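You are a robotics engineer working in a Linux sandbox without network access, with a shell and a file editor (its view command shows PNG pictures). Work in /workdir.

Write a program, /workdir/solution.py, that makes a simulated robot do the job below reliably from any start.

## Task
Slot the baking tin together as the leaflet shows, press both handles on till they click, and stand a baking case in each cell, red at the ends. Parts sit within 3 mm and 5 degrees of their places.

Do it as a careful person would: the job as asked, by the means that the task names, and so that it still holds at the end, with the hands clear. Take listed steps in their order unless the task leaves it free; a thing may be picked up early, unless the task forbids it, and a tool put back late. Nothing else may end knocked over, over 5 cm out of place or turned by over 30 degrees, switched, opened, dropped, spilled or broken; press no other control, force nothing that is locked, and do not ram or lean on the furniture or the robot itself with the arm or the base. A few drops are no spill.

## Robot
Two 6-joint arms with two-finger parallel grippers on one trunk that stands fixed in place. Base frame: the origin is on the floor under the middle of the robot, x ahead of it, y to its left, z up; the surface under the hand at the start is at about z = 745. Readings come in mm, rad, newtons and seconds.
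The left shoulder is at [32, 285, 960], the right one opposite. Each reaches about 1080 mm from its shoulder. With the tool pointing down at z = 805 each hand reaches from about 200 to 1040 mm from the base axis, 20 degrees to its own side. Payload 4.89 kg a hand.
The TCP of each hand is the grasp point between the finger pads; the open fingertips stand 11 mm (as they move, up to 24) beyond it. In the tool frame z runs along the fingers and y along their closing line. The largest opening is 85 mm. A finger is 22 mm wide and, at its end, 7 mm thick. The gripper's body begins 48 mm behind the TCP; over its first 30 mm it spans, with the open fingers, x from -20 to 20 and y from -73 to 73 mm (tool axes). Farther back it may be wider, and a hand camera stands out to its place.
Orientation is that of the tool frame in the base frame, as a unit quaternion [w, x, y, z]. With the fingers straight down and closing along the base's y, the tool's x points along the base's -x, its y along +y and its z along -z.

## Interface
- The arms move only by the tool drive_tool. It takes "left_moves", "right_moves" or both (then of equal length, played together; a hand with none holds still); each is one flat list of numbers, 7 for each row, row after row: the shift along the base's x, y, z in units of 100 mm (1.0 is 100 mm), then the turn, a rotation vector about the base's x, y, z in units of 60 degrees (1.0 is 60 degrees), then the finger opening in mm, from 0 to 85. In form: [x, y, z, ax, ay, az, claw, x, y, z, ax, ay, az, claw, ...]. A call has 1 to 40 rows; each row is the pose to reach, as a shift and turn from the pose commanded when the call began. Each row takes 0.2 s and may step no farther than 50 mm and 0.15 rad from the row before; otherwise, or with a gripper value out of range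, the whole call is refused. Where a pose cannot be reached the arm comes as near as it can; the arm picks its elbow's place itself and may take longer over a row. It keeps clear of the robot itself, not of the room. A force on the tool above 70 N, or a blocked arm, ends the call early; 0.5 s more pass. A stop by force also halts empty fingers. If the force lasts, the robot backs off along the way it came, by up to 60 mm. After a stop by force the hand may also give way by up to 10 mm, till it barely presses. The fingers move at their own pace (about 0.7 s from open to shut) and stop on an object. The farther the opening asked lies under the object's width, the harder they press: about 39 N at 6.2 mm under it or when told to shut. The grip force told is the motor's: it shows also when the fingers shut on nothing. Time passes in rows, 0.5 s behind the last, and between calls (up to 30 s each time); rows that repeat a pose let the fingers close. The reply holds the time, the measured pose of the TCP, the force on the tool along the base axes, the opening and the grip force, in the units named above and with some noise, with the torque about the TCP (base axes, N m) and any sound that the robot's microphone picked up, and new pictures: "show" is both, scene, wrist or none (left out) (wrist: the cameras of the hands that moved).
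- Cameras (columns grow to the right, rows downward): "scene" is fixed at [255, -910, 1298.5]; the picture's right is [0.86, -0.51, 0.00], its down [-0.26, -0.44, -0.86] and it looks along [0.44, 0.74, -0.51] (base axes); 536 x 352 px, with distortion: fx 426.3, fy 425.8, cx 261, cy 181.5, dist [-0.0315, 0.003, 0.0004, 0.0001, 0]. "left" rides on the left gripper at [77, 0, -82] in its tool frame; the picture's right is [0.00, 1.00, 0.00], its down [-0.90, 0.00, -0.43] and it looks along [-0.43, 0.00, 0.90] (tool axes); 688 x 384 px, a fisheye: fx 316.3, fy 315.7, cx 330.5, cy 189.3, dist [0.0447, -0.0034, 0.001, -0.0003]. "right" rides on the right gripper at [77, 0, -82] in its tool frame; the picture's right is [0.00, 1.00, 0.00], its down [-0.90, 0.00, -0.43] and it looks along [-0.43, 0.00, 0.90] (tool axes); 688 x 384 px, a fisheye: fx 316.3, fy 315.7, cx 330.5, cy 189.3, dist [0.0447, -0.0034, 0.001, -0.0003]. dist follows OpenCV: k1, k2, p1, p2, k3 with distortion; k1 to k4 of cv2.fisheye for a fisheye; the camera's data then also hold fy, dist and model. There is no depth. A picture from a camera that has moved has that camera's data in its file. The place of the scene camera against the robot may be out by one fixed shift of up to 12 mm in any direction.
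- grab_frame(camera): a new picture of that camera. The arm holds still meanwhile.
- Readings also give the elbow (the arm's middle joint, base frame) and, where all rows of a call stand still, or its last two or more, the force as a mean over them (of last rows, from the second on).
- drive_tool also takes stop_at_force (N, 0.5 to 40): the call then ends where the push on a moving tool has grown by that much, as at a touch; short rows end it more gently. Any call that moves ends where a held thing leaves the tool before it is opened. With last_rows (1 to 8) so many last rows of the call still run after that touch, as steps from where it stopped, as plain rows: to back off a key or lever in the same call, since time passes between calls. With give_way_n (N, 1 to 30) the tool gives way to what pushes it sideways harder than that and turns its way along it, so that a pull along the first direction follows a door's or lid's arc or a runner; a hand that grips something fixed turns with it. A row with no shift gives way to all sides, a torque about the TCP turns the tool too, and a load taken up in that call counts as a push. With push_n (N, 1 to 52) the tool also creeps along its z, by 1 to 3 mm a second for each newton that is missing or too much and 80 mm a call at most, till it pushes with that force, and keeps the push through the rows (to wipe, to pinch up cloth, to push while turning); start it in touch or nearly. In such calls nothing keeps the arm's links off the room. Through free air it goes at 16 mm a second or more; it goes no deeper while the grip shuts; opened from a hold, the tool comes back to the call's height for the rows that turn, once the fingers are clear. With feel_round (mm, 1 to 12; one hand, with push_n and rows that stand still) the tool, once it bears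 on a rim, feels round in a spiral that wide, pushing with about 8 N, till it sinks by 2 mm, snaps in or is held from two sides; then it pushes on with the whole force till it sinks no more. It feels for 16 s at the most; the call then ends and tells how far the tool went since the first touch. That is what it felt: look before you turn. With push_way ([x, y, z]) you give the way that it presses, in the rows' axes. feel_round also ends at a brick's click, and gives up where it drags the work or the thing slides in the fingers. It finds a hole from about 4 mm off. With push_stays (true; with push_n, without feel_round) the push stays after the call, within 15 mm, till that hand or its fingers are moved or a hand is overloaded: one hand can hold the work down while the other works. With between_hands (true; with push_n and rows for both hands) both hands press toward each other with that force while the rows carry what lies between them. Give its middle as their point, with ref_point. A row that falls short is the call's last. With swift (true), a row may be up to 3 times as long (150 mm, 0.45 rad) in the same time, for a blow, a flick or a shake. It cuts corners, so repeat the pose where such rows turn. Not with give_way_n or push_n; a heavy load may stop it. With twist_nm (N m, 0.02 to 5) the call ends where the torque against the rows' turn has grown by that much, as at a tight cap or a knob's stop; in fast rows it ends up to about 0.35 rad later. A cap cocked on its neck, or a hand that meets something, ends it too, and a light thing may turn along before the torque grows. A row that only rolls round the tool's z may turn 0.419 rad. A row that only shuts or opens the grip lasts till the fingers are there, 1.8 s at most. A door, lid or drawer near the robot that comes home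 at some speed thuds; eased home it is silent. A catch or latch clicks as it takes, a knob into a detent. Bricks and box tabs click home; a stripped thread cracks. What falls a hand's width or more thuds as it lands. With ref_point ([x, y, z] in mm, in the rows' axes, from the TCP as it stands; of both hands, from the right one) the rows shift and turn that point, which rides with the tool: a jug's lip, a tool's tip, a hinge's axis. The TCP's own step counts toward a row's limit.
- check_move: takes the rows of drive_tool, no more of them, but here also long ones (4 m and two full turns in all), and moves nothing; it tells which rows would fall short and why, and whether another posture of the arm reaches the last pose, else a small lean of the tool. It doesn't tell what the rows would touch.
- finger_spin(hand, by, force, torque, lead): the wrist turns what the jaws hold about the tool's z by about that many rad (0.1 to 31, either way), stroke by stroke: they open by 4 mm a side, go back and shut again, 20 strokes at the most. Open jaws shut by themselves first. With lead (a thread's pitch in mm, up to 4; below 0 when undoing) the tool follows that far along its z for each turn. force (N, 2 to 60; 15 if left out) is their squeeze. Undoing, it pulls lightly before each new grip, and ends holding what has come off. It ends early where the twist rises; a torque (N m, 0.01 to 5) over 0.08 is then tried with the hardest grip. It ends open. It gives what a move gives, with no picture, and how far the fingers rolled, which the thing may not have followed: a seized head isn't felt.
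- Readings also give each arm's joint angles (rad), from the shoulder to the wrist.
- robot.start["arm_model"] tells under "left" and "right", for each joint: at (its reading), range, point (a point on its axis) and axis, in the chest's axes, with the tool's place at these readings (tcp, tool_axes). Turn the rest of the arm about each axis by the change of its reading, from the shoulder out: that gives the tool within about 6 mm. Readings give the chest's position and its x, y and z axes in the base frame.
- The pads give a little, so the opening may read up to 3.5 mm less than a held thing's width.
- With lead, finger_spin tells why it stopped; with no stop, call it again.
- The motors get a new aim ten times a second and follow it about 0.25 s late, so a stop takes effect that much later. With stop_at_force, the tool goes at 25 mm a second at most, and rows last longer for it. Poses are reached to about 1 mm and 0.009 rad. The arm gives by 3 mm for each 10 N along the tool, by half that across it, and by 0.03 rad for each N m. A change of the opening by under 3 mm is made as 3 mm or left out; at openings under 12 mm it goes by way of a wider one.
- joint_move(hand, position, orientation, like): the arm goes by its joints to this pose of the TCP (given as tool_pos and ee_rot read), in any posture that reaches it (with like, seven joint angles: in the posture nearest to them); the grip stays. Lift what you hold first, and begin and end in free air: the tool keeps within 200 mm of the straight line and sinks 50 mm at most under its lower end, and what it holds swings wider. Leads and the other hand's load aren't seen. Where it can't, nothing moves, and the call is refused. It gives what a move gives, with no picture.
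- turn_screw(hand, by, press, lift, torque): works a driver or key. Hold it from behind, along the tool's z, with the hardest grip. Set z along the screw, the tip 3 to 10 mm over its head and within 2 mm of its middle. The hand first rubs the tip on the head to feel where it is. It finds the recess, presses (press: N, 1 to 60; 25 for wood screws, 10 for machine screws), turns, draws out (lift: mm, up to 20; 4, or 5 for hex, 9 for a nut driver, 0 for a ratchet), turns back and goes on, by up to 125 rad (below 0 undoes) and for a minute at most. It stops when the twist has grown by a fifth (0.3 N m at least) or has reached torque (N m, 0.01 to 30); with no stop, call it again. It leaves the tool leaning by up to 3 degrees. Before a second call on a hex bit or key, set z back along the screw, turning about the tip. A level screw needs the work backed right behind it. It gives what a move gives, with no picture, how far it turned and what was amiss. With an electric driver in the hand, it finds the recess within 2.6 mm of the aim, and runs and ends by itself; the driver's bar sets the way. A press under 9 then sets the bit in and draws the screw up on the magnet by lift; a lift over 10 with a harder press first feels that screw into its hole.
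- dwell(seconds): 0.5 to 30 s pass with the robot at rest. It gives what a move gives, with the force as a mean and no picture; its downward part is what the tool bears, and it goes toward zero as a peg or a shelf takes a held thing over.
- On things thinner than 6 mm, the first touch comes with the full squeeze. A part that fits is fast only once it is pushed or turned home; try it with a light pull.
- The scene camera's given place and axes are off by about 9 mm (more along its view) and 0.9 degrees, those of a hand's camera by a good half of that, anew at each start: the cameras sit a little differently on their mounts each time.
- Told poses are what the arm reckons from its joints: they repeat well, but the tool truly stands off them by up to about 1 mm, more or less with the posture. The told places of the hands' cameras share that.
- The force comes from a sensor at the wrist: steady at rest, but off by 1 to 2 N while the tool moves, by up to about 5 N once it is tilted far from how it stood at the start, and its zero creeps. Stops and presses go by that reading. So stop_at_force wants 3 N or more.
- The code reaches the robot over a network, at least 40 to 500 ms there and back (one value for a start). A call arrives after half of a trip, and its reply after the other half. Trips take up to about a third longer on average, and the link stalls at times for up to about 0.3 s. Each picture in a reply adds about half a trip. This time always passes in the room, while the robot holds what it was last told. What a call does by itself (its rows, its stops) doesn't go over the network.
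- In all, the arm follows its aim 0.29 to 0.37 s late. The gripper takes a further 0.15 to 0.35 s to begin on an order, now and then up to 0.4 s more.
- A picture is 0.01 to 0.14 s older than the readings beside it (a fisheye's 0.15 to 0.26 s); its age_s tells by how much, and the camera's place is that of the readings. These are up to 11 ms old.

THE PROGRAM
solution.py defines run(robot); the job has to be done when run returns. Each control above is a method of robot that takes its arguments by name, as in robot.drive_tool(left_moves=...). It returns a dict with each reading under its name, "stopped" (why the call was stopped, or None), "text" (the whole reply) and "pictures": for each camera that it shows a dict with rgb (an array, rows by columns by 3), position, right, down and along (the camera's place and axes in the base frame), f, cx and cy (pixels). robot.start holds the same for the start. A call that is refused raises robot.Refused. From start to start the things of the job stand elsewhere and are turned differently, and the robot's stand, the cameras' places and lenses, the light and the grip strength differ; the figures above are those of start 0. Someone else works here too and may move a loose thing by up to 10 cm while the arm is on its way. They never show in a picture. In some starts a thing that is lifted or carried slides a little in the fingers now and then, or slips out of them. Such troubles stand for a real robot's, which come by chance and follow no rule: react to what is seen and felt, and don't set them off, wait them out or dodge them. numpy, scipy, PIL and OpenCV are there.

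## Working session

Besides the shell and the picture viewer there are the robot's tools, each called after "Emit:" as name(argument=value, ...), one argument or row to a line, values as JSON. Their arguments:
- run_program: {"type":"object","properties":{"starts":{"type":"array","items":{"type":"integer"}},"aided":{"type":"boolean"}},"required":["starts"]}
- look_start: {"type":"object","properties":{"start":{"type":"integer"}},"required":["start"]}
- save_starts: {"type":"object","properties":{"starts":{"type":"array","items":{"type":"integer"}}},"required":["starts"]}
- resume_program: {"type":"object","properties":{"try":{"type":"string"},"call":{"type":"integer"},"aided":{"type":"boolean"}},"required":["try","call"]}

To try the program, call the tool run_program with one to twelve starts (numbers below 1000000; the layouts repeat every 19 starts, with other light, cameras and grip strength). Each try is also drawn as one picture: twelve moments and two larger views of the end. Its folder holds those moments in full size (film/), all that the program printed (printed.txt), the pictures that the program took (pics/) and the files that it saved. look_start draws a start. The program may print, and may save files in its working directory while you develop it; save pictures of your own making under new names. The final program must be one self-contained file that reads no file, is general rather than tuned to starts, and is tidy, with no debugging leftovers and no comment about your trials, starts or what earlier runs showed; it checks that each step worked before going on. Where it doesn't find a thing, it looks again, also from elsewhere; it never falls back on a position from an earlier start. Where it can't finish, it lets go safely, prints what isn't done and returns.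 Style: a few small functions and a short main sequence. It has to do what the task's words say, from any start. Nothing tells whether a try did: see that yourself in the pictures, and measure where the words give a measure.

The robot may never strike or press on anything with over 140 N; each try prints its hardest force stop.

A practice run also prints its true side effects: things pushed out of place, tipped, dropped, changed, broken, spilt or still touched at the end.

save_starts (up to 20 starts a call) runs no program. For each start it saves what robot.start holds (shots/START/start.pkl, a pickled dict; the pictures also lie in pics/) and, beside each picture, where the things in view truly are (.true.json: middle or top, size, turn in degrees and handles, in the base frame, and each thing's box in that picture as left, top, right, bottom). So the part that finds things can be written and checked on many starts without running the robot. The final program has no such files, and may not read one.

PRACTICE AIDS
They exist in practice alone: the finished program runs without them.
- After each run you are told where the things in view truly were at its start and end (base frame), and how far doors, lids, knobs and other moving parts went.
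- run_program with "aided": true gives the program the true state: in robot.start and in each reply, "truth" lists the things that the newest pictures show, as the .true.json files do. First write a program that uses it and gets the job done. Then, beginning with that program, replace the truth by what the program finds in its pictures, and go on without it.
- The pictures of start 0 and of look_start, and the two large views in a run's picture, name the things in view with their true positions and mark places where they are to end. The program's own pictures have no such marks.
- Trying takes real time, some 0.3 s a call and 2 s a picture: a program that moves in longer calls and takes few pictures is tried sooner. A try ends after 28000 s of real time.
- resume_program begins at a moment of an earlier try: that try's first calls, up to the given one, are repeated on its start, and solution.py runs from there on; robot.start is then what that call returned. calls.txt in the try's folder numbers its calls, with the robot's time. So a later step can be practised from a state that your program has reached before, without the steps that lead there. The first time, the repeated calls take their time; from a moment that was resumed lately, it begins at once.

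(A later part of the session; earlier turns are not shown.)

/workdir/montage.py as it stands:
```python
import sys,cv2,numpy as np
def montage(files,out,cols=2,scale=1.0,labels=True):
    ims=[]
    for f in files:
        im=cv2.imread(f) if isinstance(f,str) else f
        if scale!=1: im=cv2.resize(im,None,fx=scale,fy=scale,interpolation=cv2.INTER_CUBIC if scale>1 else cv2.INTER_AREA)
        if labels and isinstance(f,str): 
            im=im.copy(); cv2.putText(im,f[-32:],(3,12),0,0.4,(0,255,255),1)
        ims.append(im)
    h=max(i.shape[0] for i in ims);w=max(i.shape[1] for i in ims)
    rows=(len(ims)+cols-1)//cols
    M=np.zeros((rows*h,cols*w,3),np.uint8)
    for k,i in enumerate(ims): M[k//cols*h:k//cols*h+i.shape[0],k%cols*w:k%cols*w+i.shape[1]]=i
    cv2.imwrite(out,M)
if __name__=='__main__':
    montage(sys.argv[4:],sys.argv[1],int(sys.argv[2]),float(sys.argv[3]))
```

```bash
cd /workdir; cat > geo.py <<'E'
import numpy as np, cv2, json
from scipy.spatial.transform import Rotation as Rot
def load(path):
    p=json.load(open(path[:-4]+'.json')); p['rgb']=cv2.imread(path)[:,:,::-1].copy(); return p
def axes(p):
    A=np.array([p['right'],p['down'],p['along']],float).T
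    return Rot.from_matrix(A).as_matrix()
def project(p,X,he=np.zeros(6)):
    A=axes(p); c=np.array(p['position'])+A@he[:3]; A=A@Rot.from_rotvec(he[3:]).as_matrix()
    q=(np.asarray(X,float)-c)@A
    r=np.hypot(q[...,0],q[...,1])+1e-12; th=np.arctan2(r,q[...,2]); k=p['dist']; t2=th*th
    td=th*(1+t2*(k[0]+t2*(k[1]+t2*(k[2]+t2*k[3]))))
    return np.stack([p['f']*td*q[...,0]/r+p['cx'],p['fy']*td*q[...,1]/r+p['cy']],-1)
def rays(p,uv,he=np.zeros(6)):
    A=axes(p); c=np.array(p['position'])+A@he[:3]; A=A@Rot.from_rotvec(he[3:]).as_matrix()
    uv=np.asarray(uv,float); x=(uv[...,0]-p['cx'])/p['f']; y=(uv[...,1]-p['cy'])/p['fy']; td=np.hypot(x,y)+1e-12; th=td.copy();k=p['dist']
    for _ in range(8):
        t2=th*th; th=td/(1+t2*(k[0]+t2*(k[1]+t2*(k[2]+t2*k[3]))))
    d=np.stack([np.sin(th)*x/td,np.sin(th)*y/td,np.cos(th)],-1)
    return c,d@A.T
def onplane(p,uv,z,he=np.zeros(6)):
    c,d=rays(p,uv,he); return c+d*((z-c[2])/d[...,2])[...,None]
def rectify(p,o,ex,ey,xr,yr,s,he=np.zeros(6),grid=None):
    xs=np.arange(xr[0],xr[1],1/s); ys=np.arange(yr[1],yr[0],-1/s)
    X=np.array(o,float)+xs[None,:,None]*np.array(ex,float)+ys[:,None,None]*np.array(ey,float)
    uv=project(p,X,he).astype(np.float32)
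    im=cv2.remap(p['rgb'],uv[...,0],uv[...,1],cv2.INTER_CUBIC)[:,:,::-1].copy()
    if grid:
        for x in np.arange(np.ceil(xr[0]/grid)*grid,xr[1],grid):
            u=int(round((x-xr[0])*s)); cv2.line(im,(u,0),(u,8),(0,255,0),1); cv2.putText(im,'%d'%x,(u+2,18),0,.35,(0,255,0),1)
            for y in np.arange(np.ceil(yr[0]/grid)*grid,yr[1],grid): cv2.circle(im,(u,int(round((yr[1]-y)*s))),1,(0,255,0),-1)
        for y in np.arange(np.ceil(yr[0]/grid)*grid,yr[1],grid):
            v=int(round((yr[1]-y)*s)); cv2.putText(im,'%d'%y,(2,v+4),0,.35,(0,255,0),1)
    return im
def gamma(im,g=0.6): return (255*(im/255.)**g).astype(np.uint8)
E
cat > ba.py <<'E'
import sys,glob
from geo import *
from scipy.optimize import least_squares
fs=sorted(glob.glob(sys.argv[1])); P=[load(f) for f in fs]
sift=cv2.SIFT_create(contrastThreshold=0.015)
F=[]
for p in P:
    g=cv2.cvtColor(p['rgb'],cv2.COLOR_RGB2GRAY); k,d=sift.detectAndCompute(g,None)
    F.append((np.array([a.pt for a in k])-0.25,d))
M=[]
def err(i,j,a,b,he):
    c1,d1=rays(P[i],a,he);c2,d2=rays(P[j],b,he)
    n=np.cross(d1,d2);nn=np.linalg.norm(n,axis=1);e=(n@(c2-c1))/nn
    t1=np.einsum('ij,ij->i',np.cross(c2-c1,d2),n)/nn**2;t2=np.einsum('ij,ij->i',np.cross(c2-c1,d1),n)/nn**2
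    return e*316/np.hypot(t1,t2),c1+d1*t1[:,None]
for i in range(len(P)):
  for j in range(i):
    m=cv2.BFMatcher().knnMatch(F[i][1],F[j][1],k=2); m=[a for a,b in m if a.distance<.7*b.distance]
    if len(m)<8: continue
    a=F[i][0][[x.queryIdx for x in m]];b=F[j][0][[x.trainIdx for x in m]]
    e,X=err(i,j,a,b,np.zeros(6)); ok=(abs(e)<12)&(X[:,2]>730)&(X[:,2]<1000)&(np.linalg.norm(a-b,axis=1)>3)
    if ok.sum()>5: M.append((i,j,a[ok],b[ok]))
print(len(M),sum(len(m[2]) for m in M))
f=lambda x:np.concatenate([err(*m,x*[1,1,1,.01,.01,.01])[0] for m in M])
r=least_squares(f,np.zeros(6),loss='cauchy',f_scale=2);r=least_squares(f,r.x,loss='cauchy',f_scale=.5)
print((r.x*[1,1,1,.01,.01,.01]).round(4).tolist(),np.median(abs(f(np.zeros(6)))),np.median(abs(r.fun)))
E
python3 ba.py 'runs/00[23]_start0/pics/*right.png'; python3 ba.py 'runs/00[23]_start0/pics/*left.png'
python3 - <<'E'
from geo import *
from montage import montage
P='runs/003_start0/pics/'
ims=[]
for n in ['030','032','034','037','039','042']:
    p=load(P+n+'_right.png'); u,v=project(p,[625,-280,790]).astype(int)
    ims.append(gamma(cv2.resize(p['rgb'][v-55:v+55,u-55:u+55,::-1],None,fx=5,fy=5,interpolation=cv2.INTER_CUBIC)))
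montage(ims,'tmp/a.png',3,1)
E
```

```text
245 11671
[-1.3207, 3.6894, 0.2279, -0.0061, 0.0021, -0.0068] 1.1260784375343533 0.2068983262084005
40 941
[1.0433, 3.2192, 5.3044, -0.0098, 0.0078, 0.0045] 1.191951088113504 0.2157093750600757/workdir/ba.py:13: RuntimeWarning: invalid value encountered in divide
  n=np.cross(d1,d2);nn=np.linalg.norm(n,axis=1);e=(n@(c2-c1))/nn
/workdir/ba.py:14: RuntimeWarning: invalid value encountered in divide
  t1=np.einsum('ij,ij->i',np.cross(c2-c1,d2),n)/nn**2;t2=np.einsum('ij,ij->i',np.cross(c2-c1,d1),n)/nn**2
/workdir/ba.py:13: RuntimeWarning: invalid value encountered in divide
  n=np.cross(d1,d2);nn=np.linalg.norm(n,axis=1);e=(n@(c2-c1))/nn
/workdir/ba.py:14: RuntimeWarning: invalid value encountered in divide
  t1=np.einsum('ij,ij->i',np.cross(c2-c1,d2),n)/nn**2;t2=np.einsum('ij,ij->i',np.cross(c2-c1,d1),n)/nn**2
```

View /workdir/tmp/a.png

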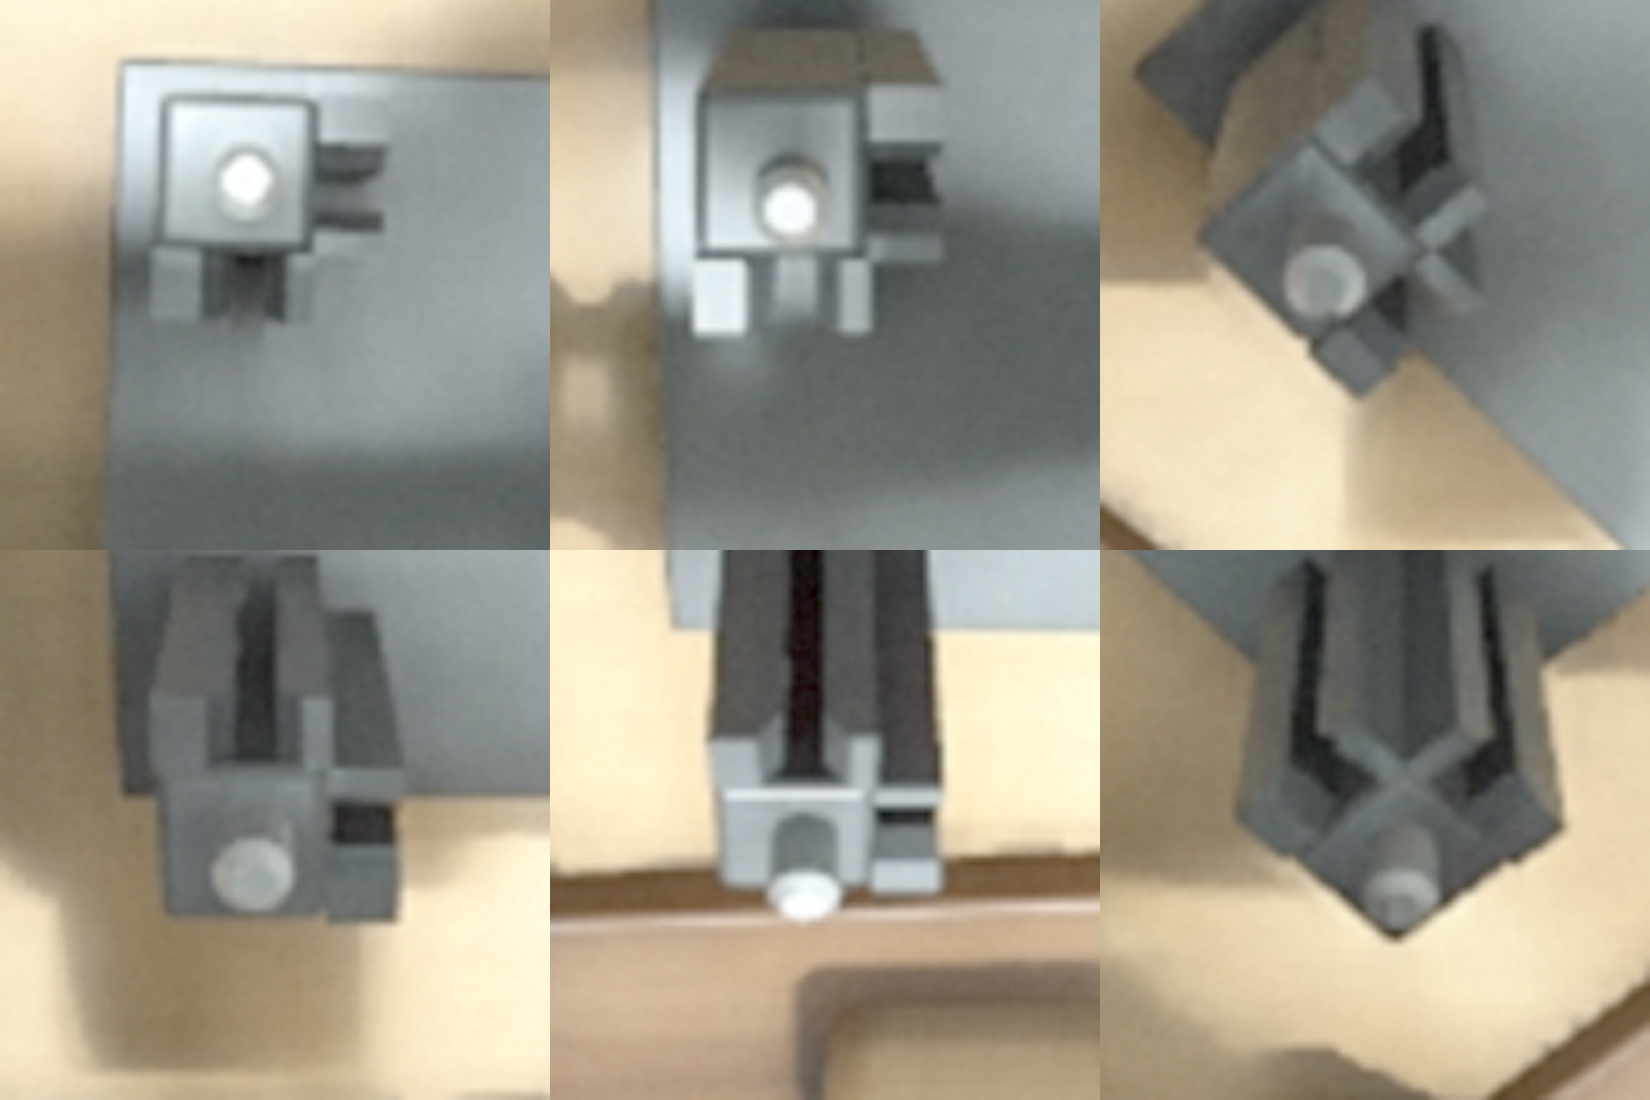

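```bash
cd /workdir; cat > tmp/m.py <<'E'
import sys; sys.path.insert(0,'/workdir')
from geo import *
from montage import montage
P='runs/003_start0/pics/'
he=np.array([-1.3207, 3.6894, 0.2279, -0.0061, 0.0021, -0.0068])
a=np.radians(-92); ex=np.array([np.cos(a),np.sin(a),0]);ey=np.array([-np.sin(a),np.cos(a),0]);ez=np.array([0,0,1.])
ims=[]
for n,z in [('030',793),('032',793),('037',793),('030',801),('037',801),('030',748)]:
    p=load(P+n+'_right.png')
    ims.append(gamma(rectify(p,[687,-166,z],ex,ey,(100,142),(-82,-40),13,he,grid=2 if 0 else 4)))
montage(ims,'tmp/a.png',3,1)
E
python3 tmp/m.py
```

```text
(no output)
```

View /workdir/tmp/a.png

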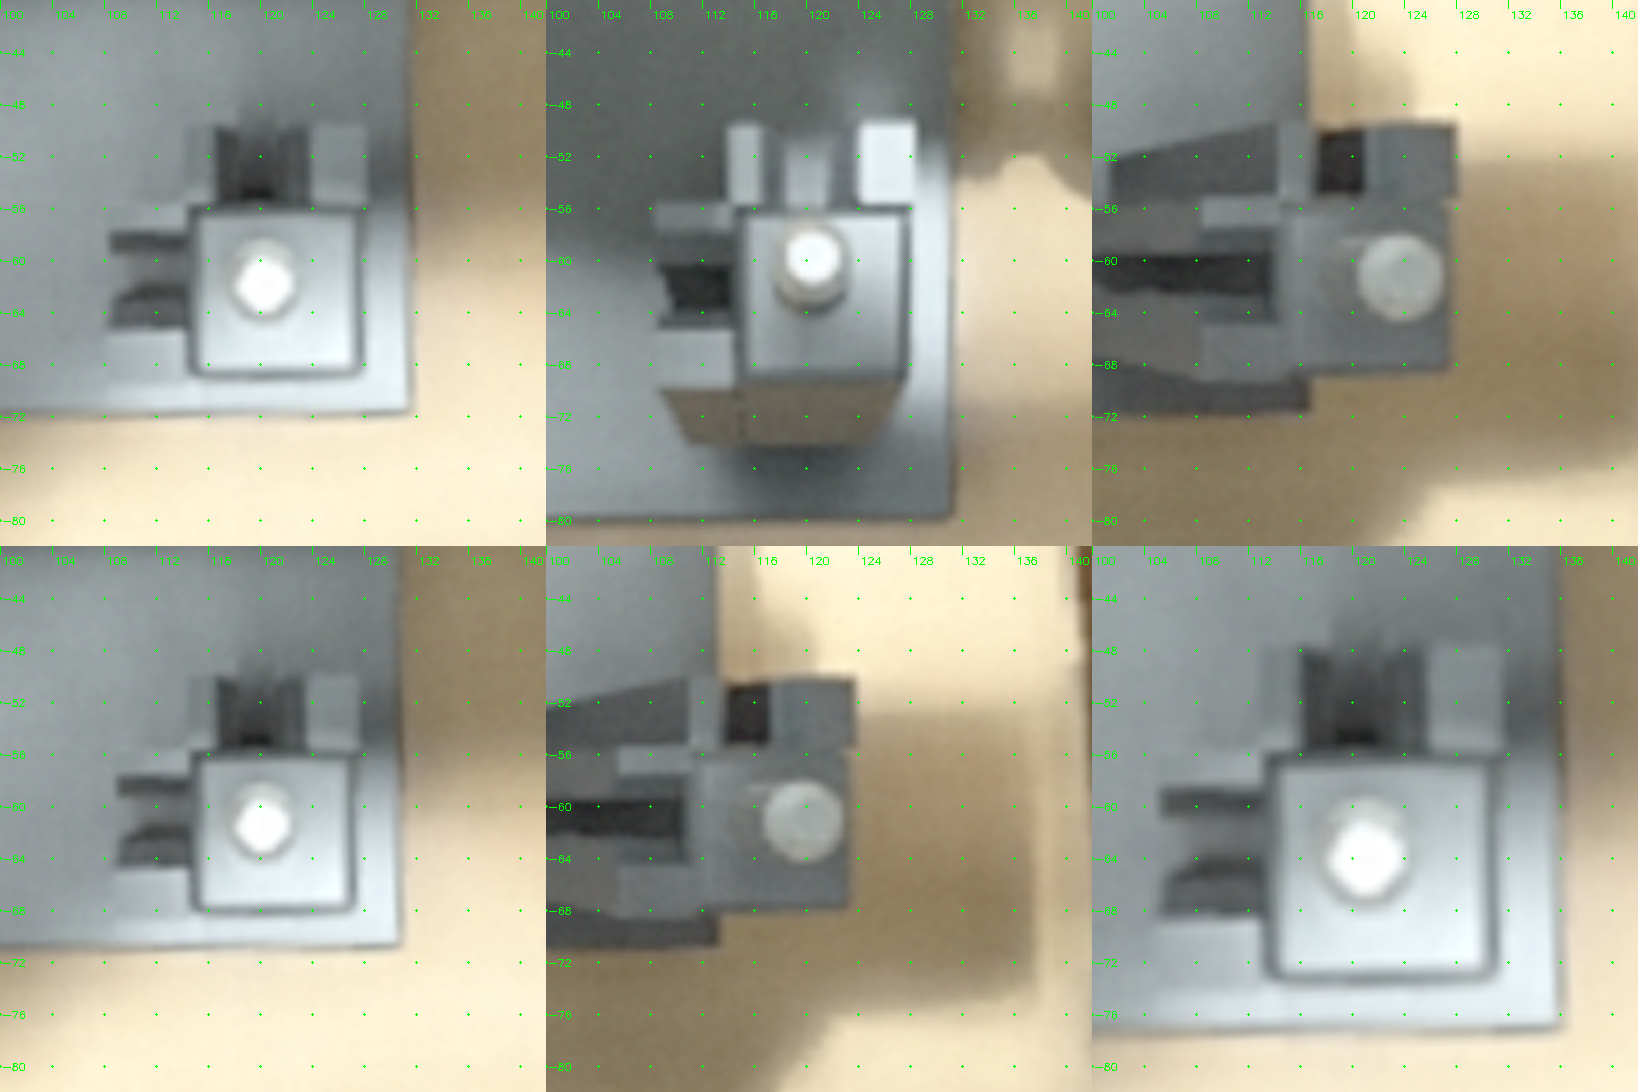

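```bash
cd /workdir; cat > tmp/m.py <<'E'
import sys; sys.path.insert(0,'/workdir')
from geo import *
P='runs/003_start0/pics/'
he=np.array([1.0433, 3.2192, 5.3044, -0.0098, 0.0078, 0.0045])
ims=[]
for f,x in [(P+'064_left.png',546.5),(P+'064_left.png',585.5),(P+'067_left.png',741.5),(P+'067_left.png',780.5),('runs/002_start0/pics/036_left.png',702.5)]:
    p=load(f)
    ims.append(gamma(rectify(p,[x,145,755],[0,1,0],[0,0,1],(-15,135),(-3,50),6,he,grid=10)))
P='runs/003_start0/pics/'
he=np.array([-1.3207, 3.6894, 0.2279, -0.0061, 0.0021, -0.0068])
from montage import montage
montage(ims,'tmp/a.png',2,1)
montage([gamma(load(P+n+'_right.png')['rgb'][:300,100:600,::-1]) for n in ['050','053','055','060']],'tmp/b.png',2,1.7)
E
python3 tmp/m.py
```

```text
(no output)
```

View /workdir/tmp/a.png

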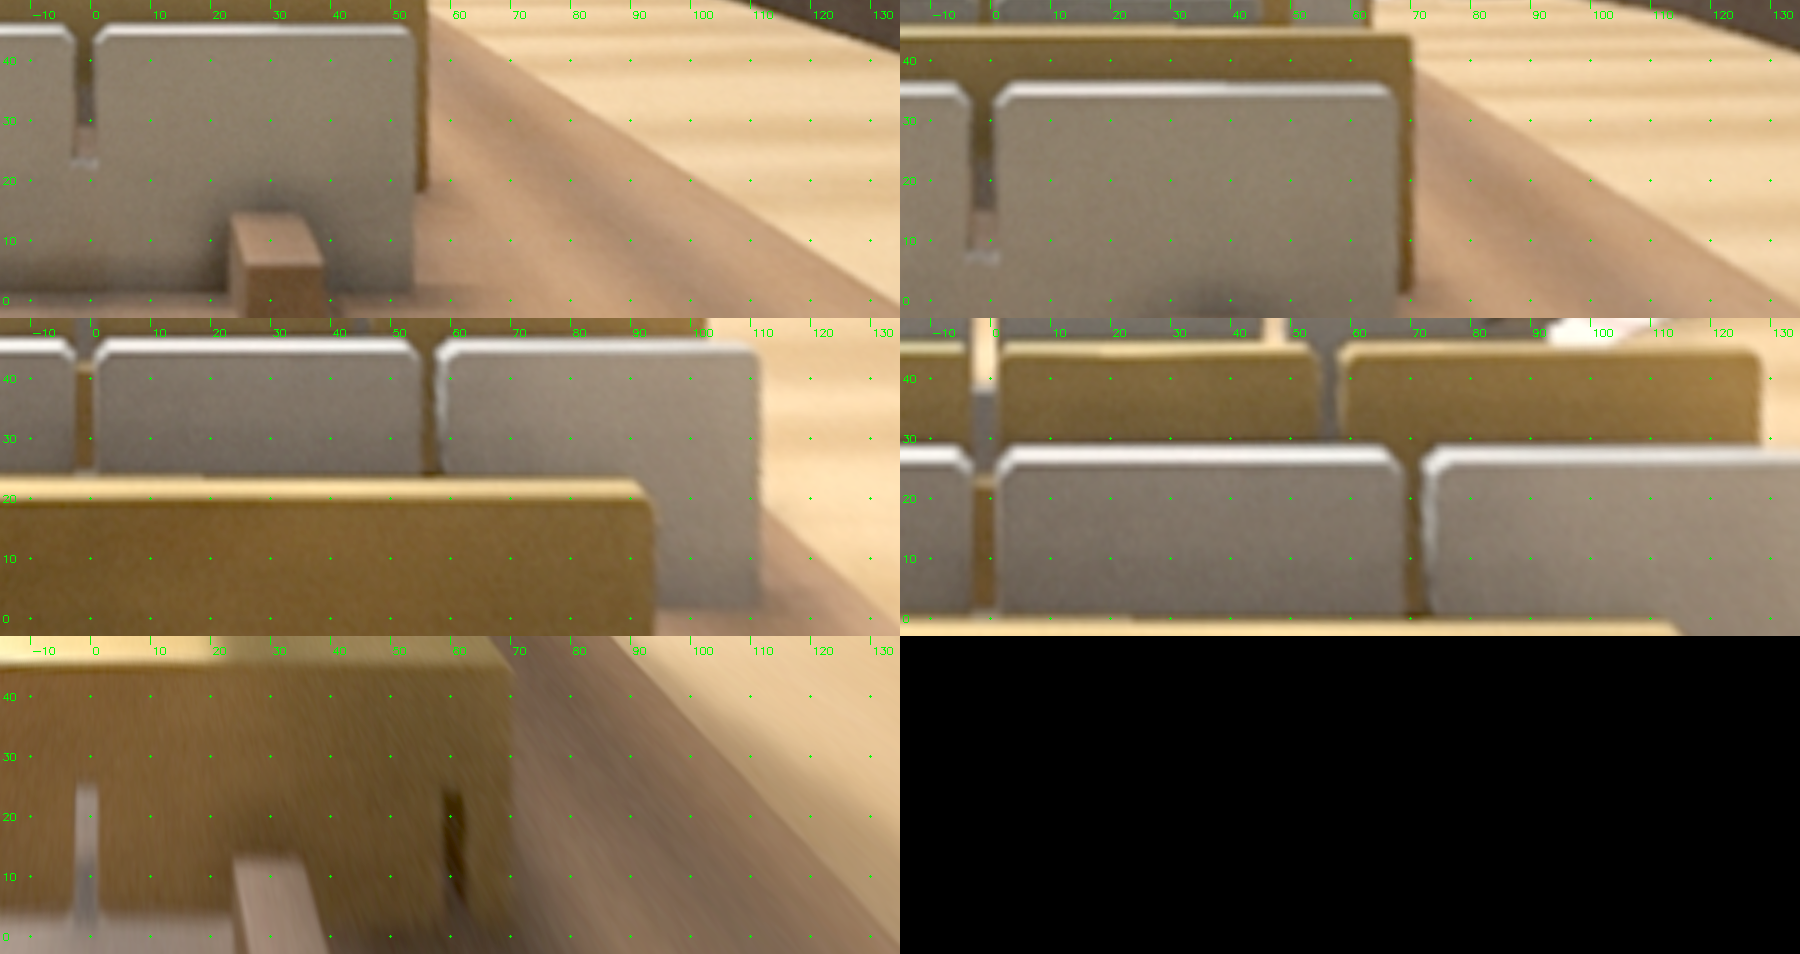

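View /workdir/tmp/b.png

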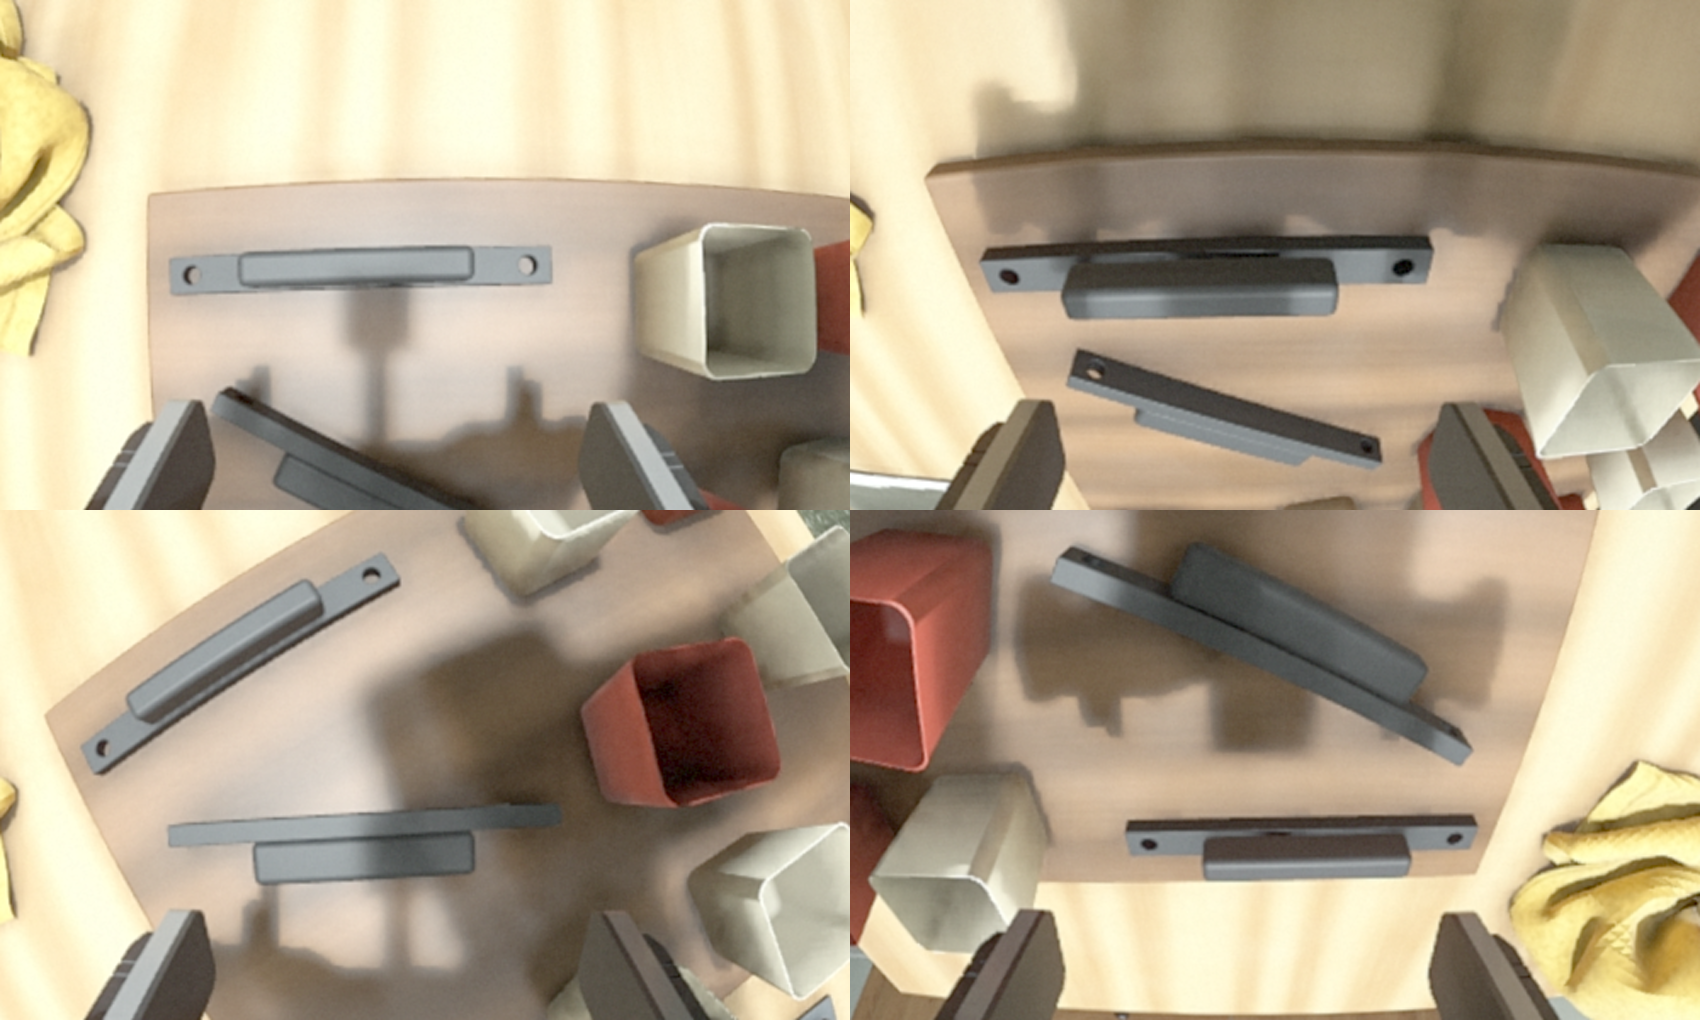

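View /workdir/runs/003_start0/film.png

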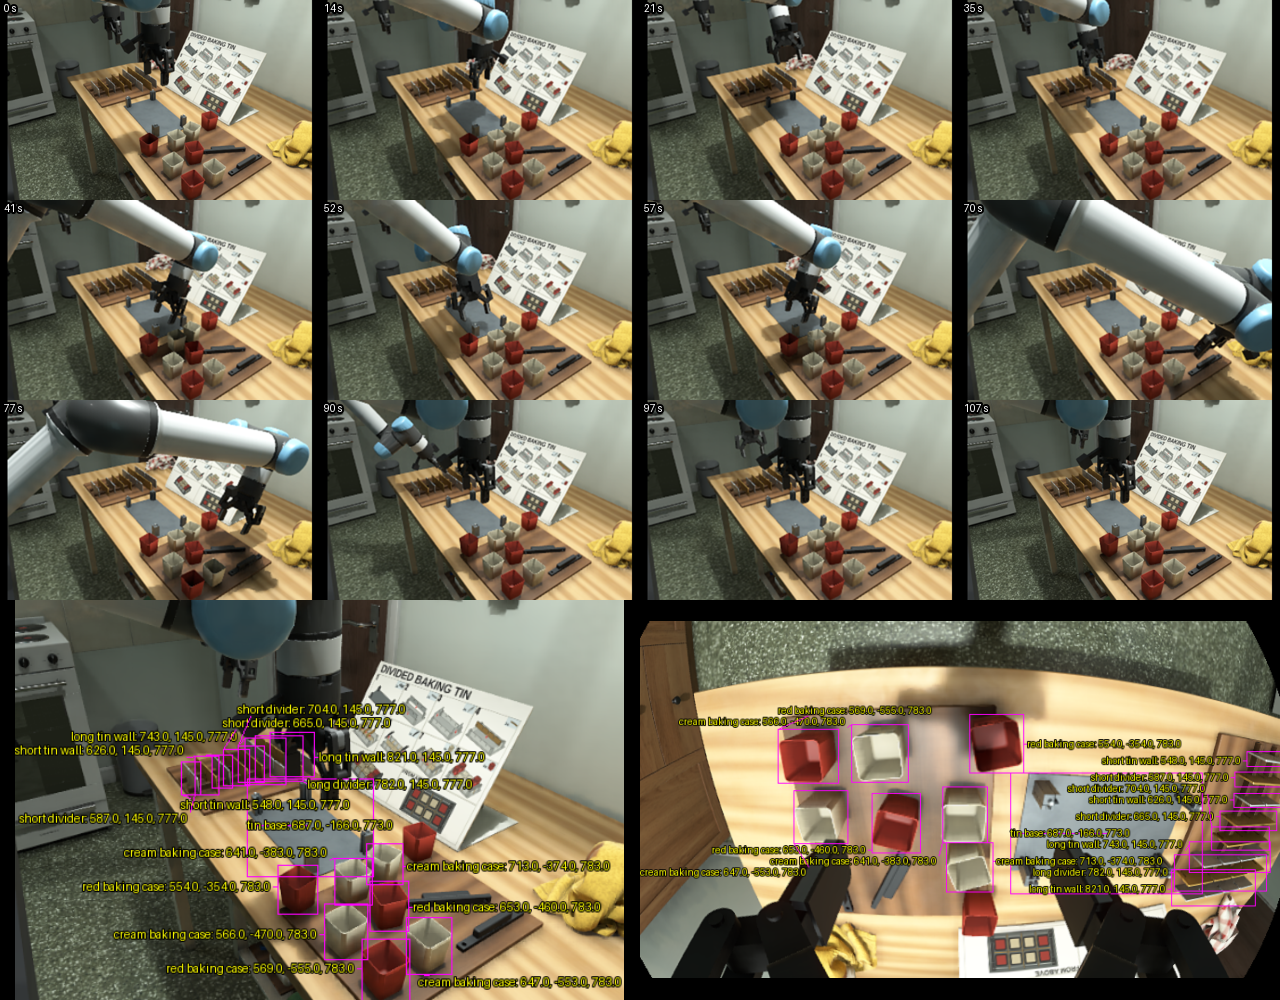

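Emit:
save_starts(
  starts=[19,20,21,22,23,24,25,26,27,28,29,30,31,32,33,34,35,36,37],
)

```text
shots/19: start.pkl, pics/000_scene.true.json, pics/000_right.true.json, pics/000_left.true.json
shots/20: start.pkl, pics/000_scene.true.json, pics/000_right.true.json, pics/000_left.true.json
shots/21: start.pkl, pics/000_scene.true.json, pics/000_right.true.json, pics/000_left.true.json
shots/22: start.pkl, pics/000_scene.true.json, pics/000_right.true.json, pics/000_left.true.json
shots/23: start.pkl, pics/000_scene.true.json, pics/000_right.true.json, pics/000_left.true.json
shots/24: start.pkl, pics/000_scene.true.json, pics/000_right.true.json, pics/000_left.true.json
shots/25: start.pkl, pics/000_scene.true.json, pics/000_right.true.json, pics/000_left.true.json
shots/26: start.pkl, pics/000_scene.true.json, pics/000_right.true.json, pics/000_left.true.json
shots/27: start.pkl, pics/000_scene.true.json, pics/000_right.true.json, pics/000_left.true.json
shots/28: start.pkl, pics/000_scene.true.json, pics/000_right.true.json, pics/000_left.true.json
shots/29: start.pkl, pics/000_scene.true.json, pics/000_right.true.json, pics/000_left.true.json
shots/30: start.pkl, pics/000_scene.true.json, pics/000_right.true.json, pics/000_left.true.json
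shots/31: start.pkl, pics/000_scene.true.json, pics/000_right.true.json, pics/000_left.true.json
shots/32: start.pkl, pics/000_scene.true.json, pics/000_right.true.json, pics/000_left.true.json
shots/33: start.pkl, pics/000_scene.true.json, pics/000_right.true.json, pics/000_left.true.json
shots/34: start.pkl, pics/000_scene.true.json, pics/000_right.true.json, pics/000_left.true.json
shots/35: start.pkl, pics/000_scene.true.json, pics/000_right.true.json, pics/000_left.true.json
shots/36: start.pkl, pics/000_scene.true.json, pics/000_right.true.json, pics/000_left.true.json
shots/37: start.pkl, pics/000_scene.true.json, pics/000_right.true.json, pics/000_left.true.json
```

```bash
cd /workdir
cat > tmp/col.py <<'E'
import sys; sys.path.insert(0,'/workdir')
from geo import *
rng=np.random.default_rng(0)
D={}
def add(k,p,X,ref):
    uv=project(p,X); ok=(uv[:,0]>60)&(uv[:,0]<620)&(uv[:,1]>2)&(uv[:,1]<225)
    u=uv[ok].round().astype(int); c=p['sm'][u[:,1],u[:,0]]
    D.setdefault(k,[]).append(c-ref)
refs=[]
for s in range(38):
  for cam in ['right','left']:
    p=load(f'shots/{s}/pics/000_{cam}.png'); T=json.load(open(f'shots/{s}/pics/000_{cam}.true.json'))['things']
    l=np.log(cv2.GaussianBlur(p['rgb'].astype(np.float32),(0,0),1)+4)
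    p['sm']=np.dstack([l[...,0]-l[...,1],l[...,1]-l[...,2],l[...,1]])
    f=p['sm'][:230,60:620].reshape(-1,3); r=p['rgb'][:230,60:620].reshape(-1,3)
    m=(f[:,1]>0.15)&(f[:,0]>0.03)&(f[:,0]<.4)&(r[:,1]>110)&(r[:,0]<250)
    m&=f[:,1]>np.median(f[m,1])-.05
    ref=np.median(f[m],0); refs.append(ref)
    if cam=='right': D.setdefault('all',[]).append(f[rng.choice(len(f),1500)]-ref)
    for t in T:
        R=Rot.from_euler('z',t['yaw'],degrees=True)
        if 'case' in t['name']: add(t['name'],p,R.apply(rng.uniform(-1,1,(150,3))*[13,13,20])+t['centre'],ref)
        if 'base' in t['name']: add(t['name'],p,R.apply(rng.uniform(-1,1,(300,3))*[100,50,0]+[0,0,-25])+t['centre'],ref)
refs=np.array(refs); print(refs.mean(0),refs.std(0),refs.min(0),refs.max(0))
im=np.zeros((700,1500,3),np.uint8)
for k,c in [('all',(90,90,90)),('red baking case',(0,0,255)),('tin base',(255,120,0)),('cream baking case',(0,255,255))]:
    F=np.concatenate(D[k]); print(k,np.percentile(F,[2,10,50,90,98],axis=0).round(2).T.tolist())
    for a,b,l in F[::2]:
        cv2.circle(im,(int(250+a*600),int(250-b*600)),0,c)
        cv2.circle(im,(int(1200+b*400),int(200-l*180)),0,c)
for v in np.arange(-.6,.9,.1):
    cv2.putText(im,'%.1f'%v,(int(250+v*600)-8,695),0,.35,(0,255,0));cv2.putText(im,'%.1f'%v,(2,int(250-v*600)),0,.35,(0,255,0));cv2.putText(im,'%.1f'%v,(int(1200+v*400)-8,680),0,.35,(0,255,0))
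for v in np.arange(-2.5,1,.5): cv2.putText(im,'%.1f'%v,(1470,int(200-v*180)),0,.35,(0,255,0))
cv2.imwrite('tmp/a.png',im)
E
python3 tmp/col.py
```

```text
[0.1823141  0.32505095 5.168329  ] [0.03747808 0.04379344 0.08632854] [0.07893801 0.21855974 4.939739  ] [0.30248332 0.41651726 5.3671722 ]
all [[-0.25, -0.22, -0.02, 0.09, 0.75], [-0.34, -0.3, -0.07, 0.04, 0.16], [-1.58, -0.98, -0.18, 0.17, 0.42]]
red baking case [[0.3, 0.33, 0.48, 0.89, 0.98], [-0.27, -0.26, -0.21, -0.04, 0.04], [-2.25, -1.75, -1.1, -0.52, -0.18]]
tin base [[-0.26, -0.25, -0.23, -0.21, -0.18], [-0.39, -0.36, -0.33, -0.3, -0.23], [-0.39, -0.3, -0.01, 0.25, 0.38]]
cream baking case [[-0.21, -0.15, -0.12, -0.07, -0.0], [-0.21, -0.2, -0.15, -0.08, -0.01], [-1.24, -0.84, -0.21, 0.2, 0.44]]
```

View /workdir/tmp/a.png

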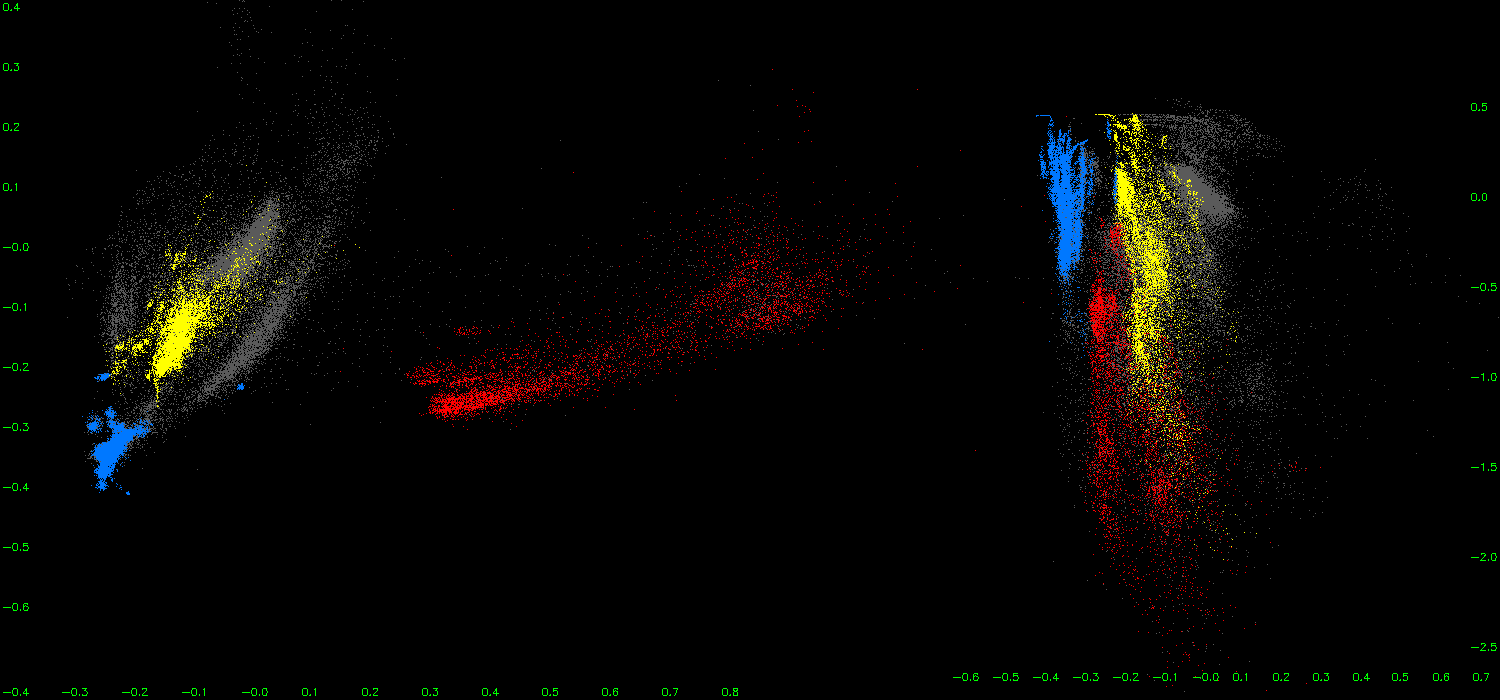

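```bash
cd /workdir; cat > solution.py <<'E'
import numpy as np, pickle
from scipy.spatial.transform import Rotation as Rot
DOWN=Rot.from_quat([0,1,0,0])
def rot_of(q): return Rot.from_quat([q[1],q[2],q[3],q[0]])
def yawR(deg,tilt=0): return Rot.from_euler('z',deg,degrees=True)*Rot.from_euler('y',-tilt,degrees=True)*DOWN
def campose(cam,yaw,tilt):
    R=yawR(yaw,tilt); return np.array(cam,float)-R.apply([77,0,-82]),R
def aim(t,d,yaw,tilt):
    R=yawR(yaw,tilt); return campose(np.array(t)-d*R.apply([-0.43,0,0.903]),yaw,tilt)
def run(robot):
    S={'r':robot.start}; log=[]
    def go(show,tag,**T):
        r=S['r'];D={}
        for h,(p,R) in T.items(): D[h]=(p-r[h+'_tool_pos'],(R*rot_of(r[h+'_ee_rot']).inv()).as_rotvec())
        n=max(int(np.ceil(max(np.linalg.norm(d)/48,np.linalg.norm(w)/.145))) for d,w in D.values())
        kw={h+'_moves':[float(v) for i in list(range(1,n+1))+[n,n] for v in [*(d*i/n/100),*(w*i/n/np.radians(60)),85]] for h,(d,w) in D.items()}
        r=S['r']=robot.drive_tool(**kw,show='wrist' if show else 'none')
        for h,(p,R) in T.items():
            e=np.linalg.norm(p-r[h+'_tool_pos'])
            if e>3 or r['stopped']: print(tag,h,'short',e.round(1),r['stopped'])
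        if show: log.append((tag,{h:r['pictures'][h] for h in T},{k:v for k,v in r.items() if k not in('pictures',)}))
    for x,y,tilt in [(470,400,-15),(470,220,-15),(660,300,-22)]:
        go(1,'over',left=campose([x,y,1130],0,tilt),right=campose([x,-y,1130],0,tilt))
    b=[t for t in robot.start['truth'] if t['name']=='tin base'][0]; c=np.array(b['centre'])-[0,0,15]
    park={'left':campose([430,480,1130],0,0),'right':campose([430,-480,1130],0,0)}
    go(0,'park',**park)
    for h in ['left','right']:
        for yaw,tilt,d in [(0,15,310),(80,-5,290),(0,-25,330),(-80,-5,290)]:
            go(1,'cal',**{h:aim(c,d,yaw,tilt)})
        go(0,'park',**{h:park[h]})
    pickle.dump(log,open('log.pkl','wb'))
E
```

```text
(no output)
```

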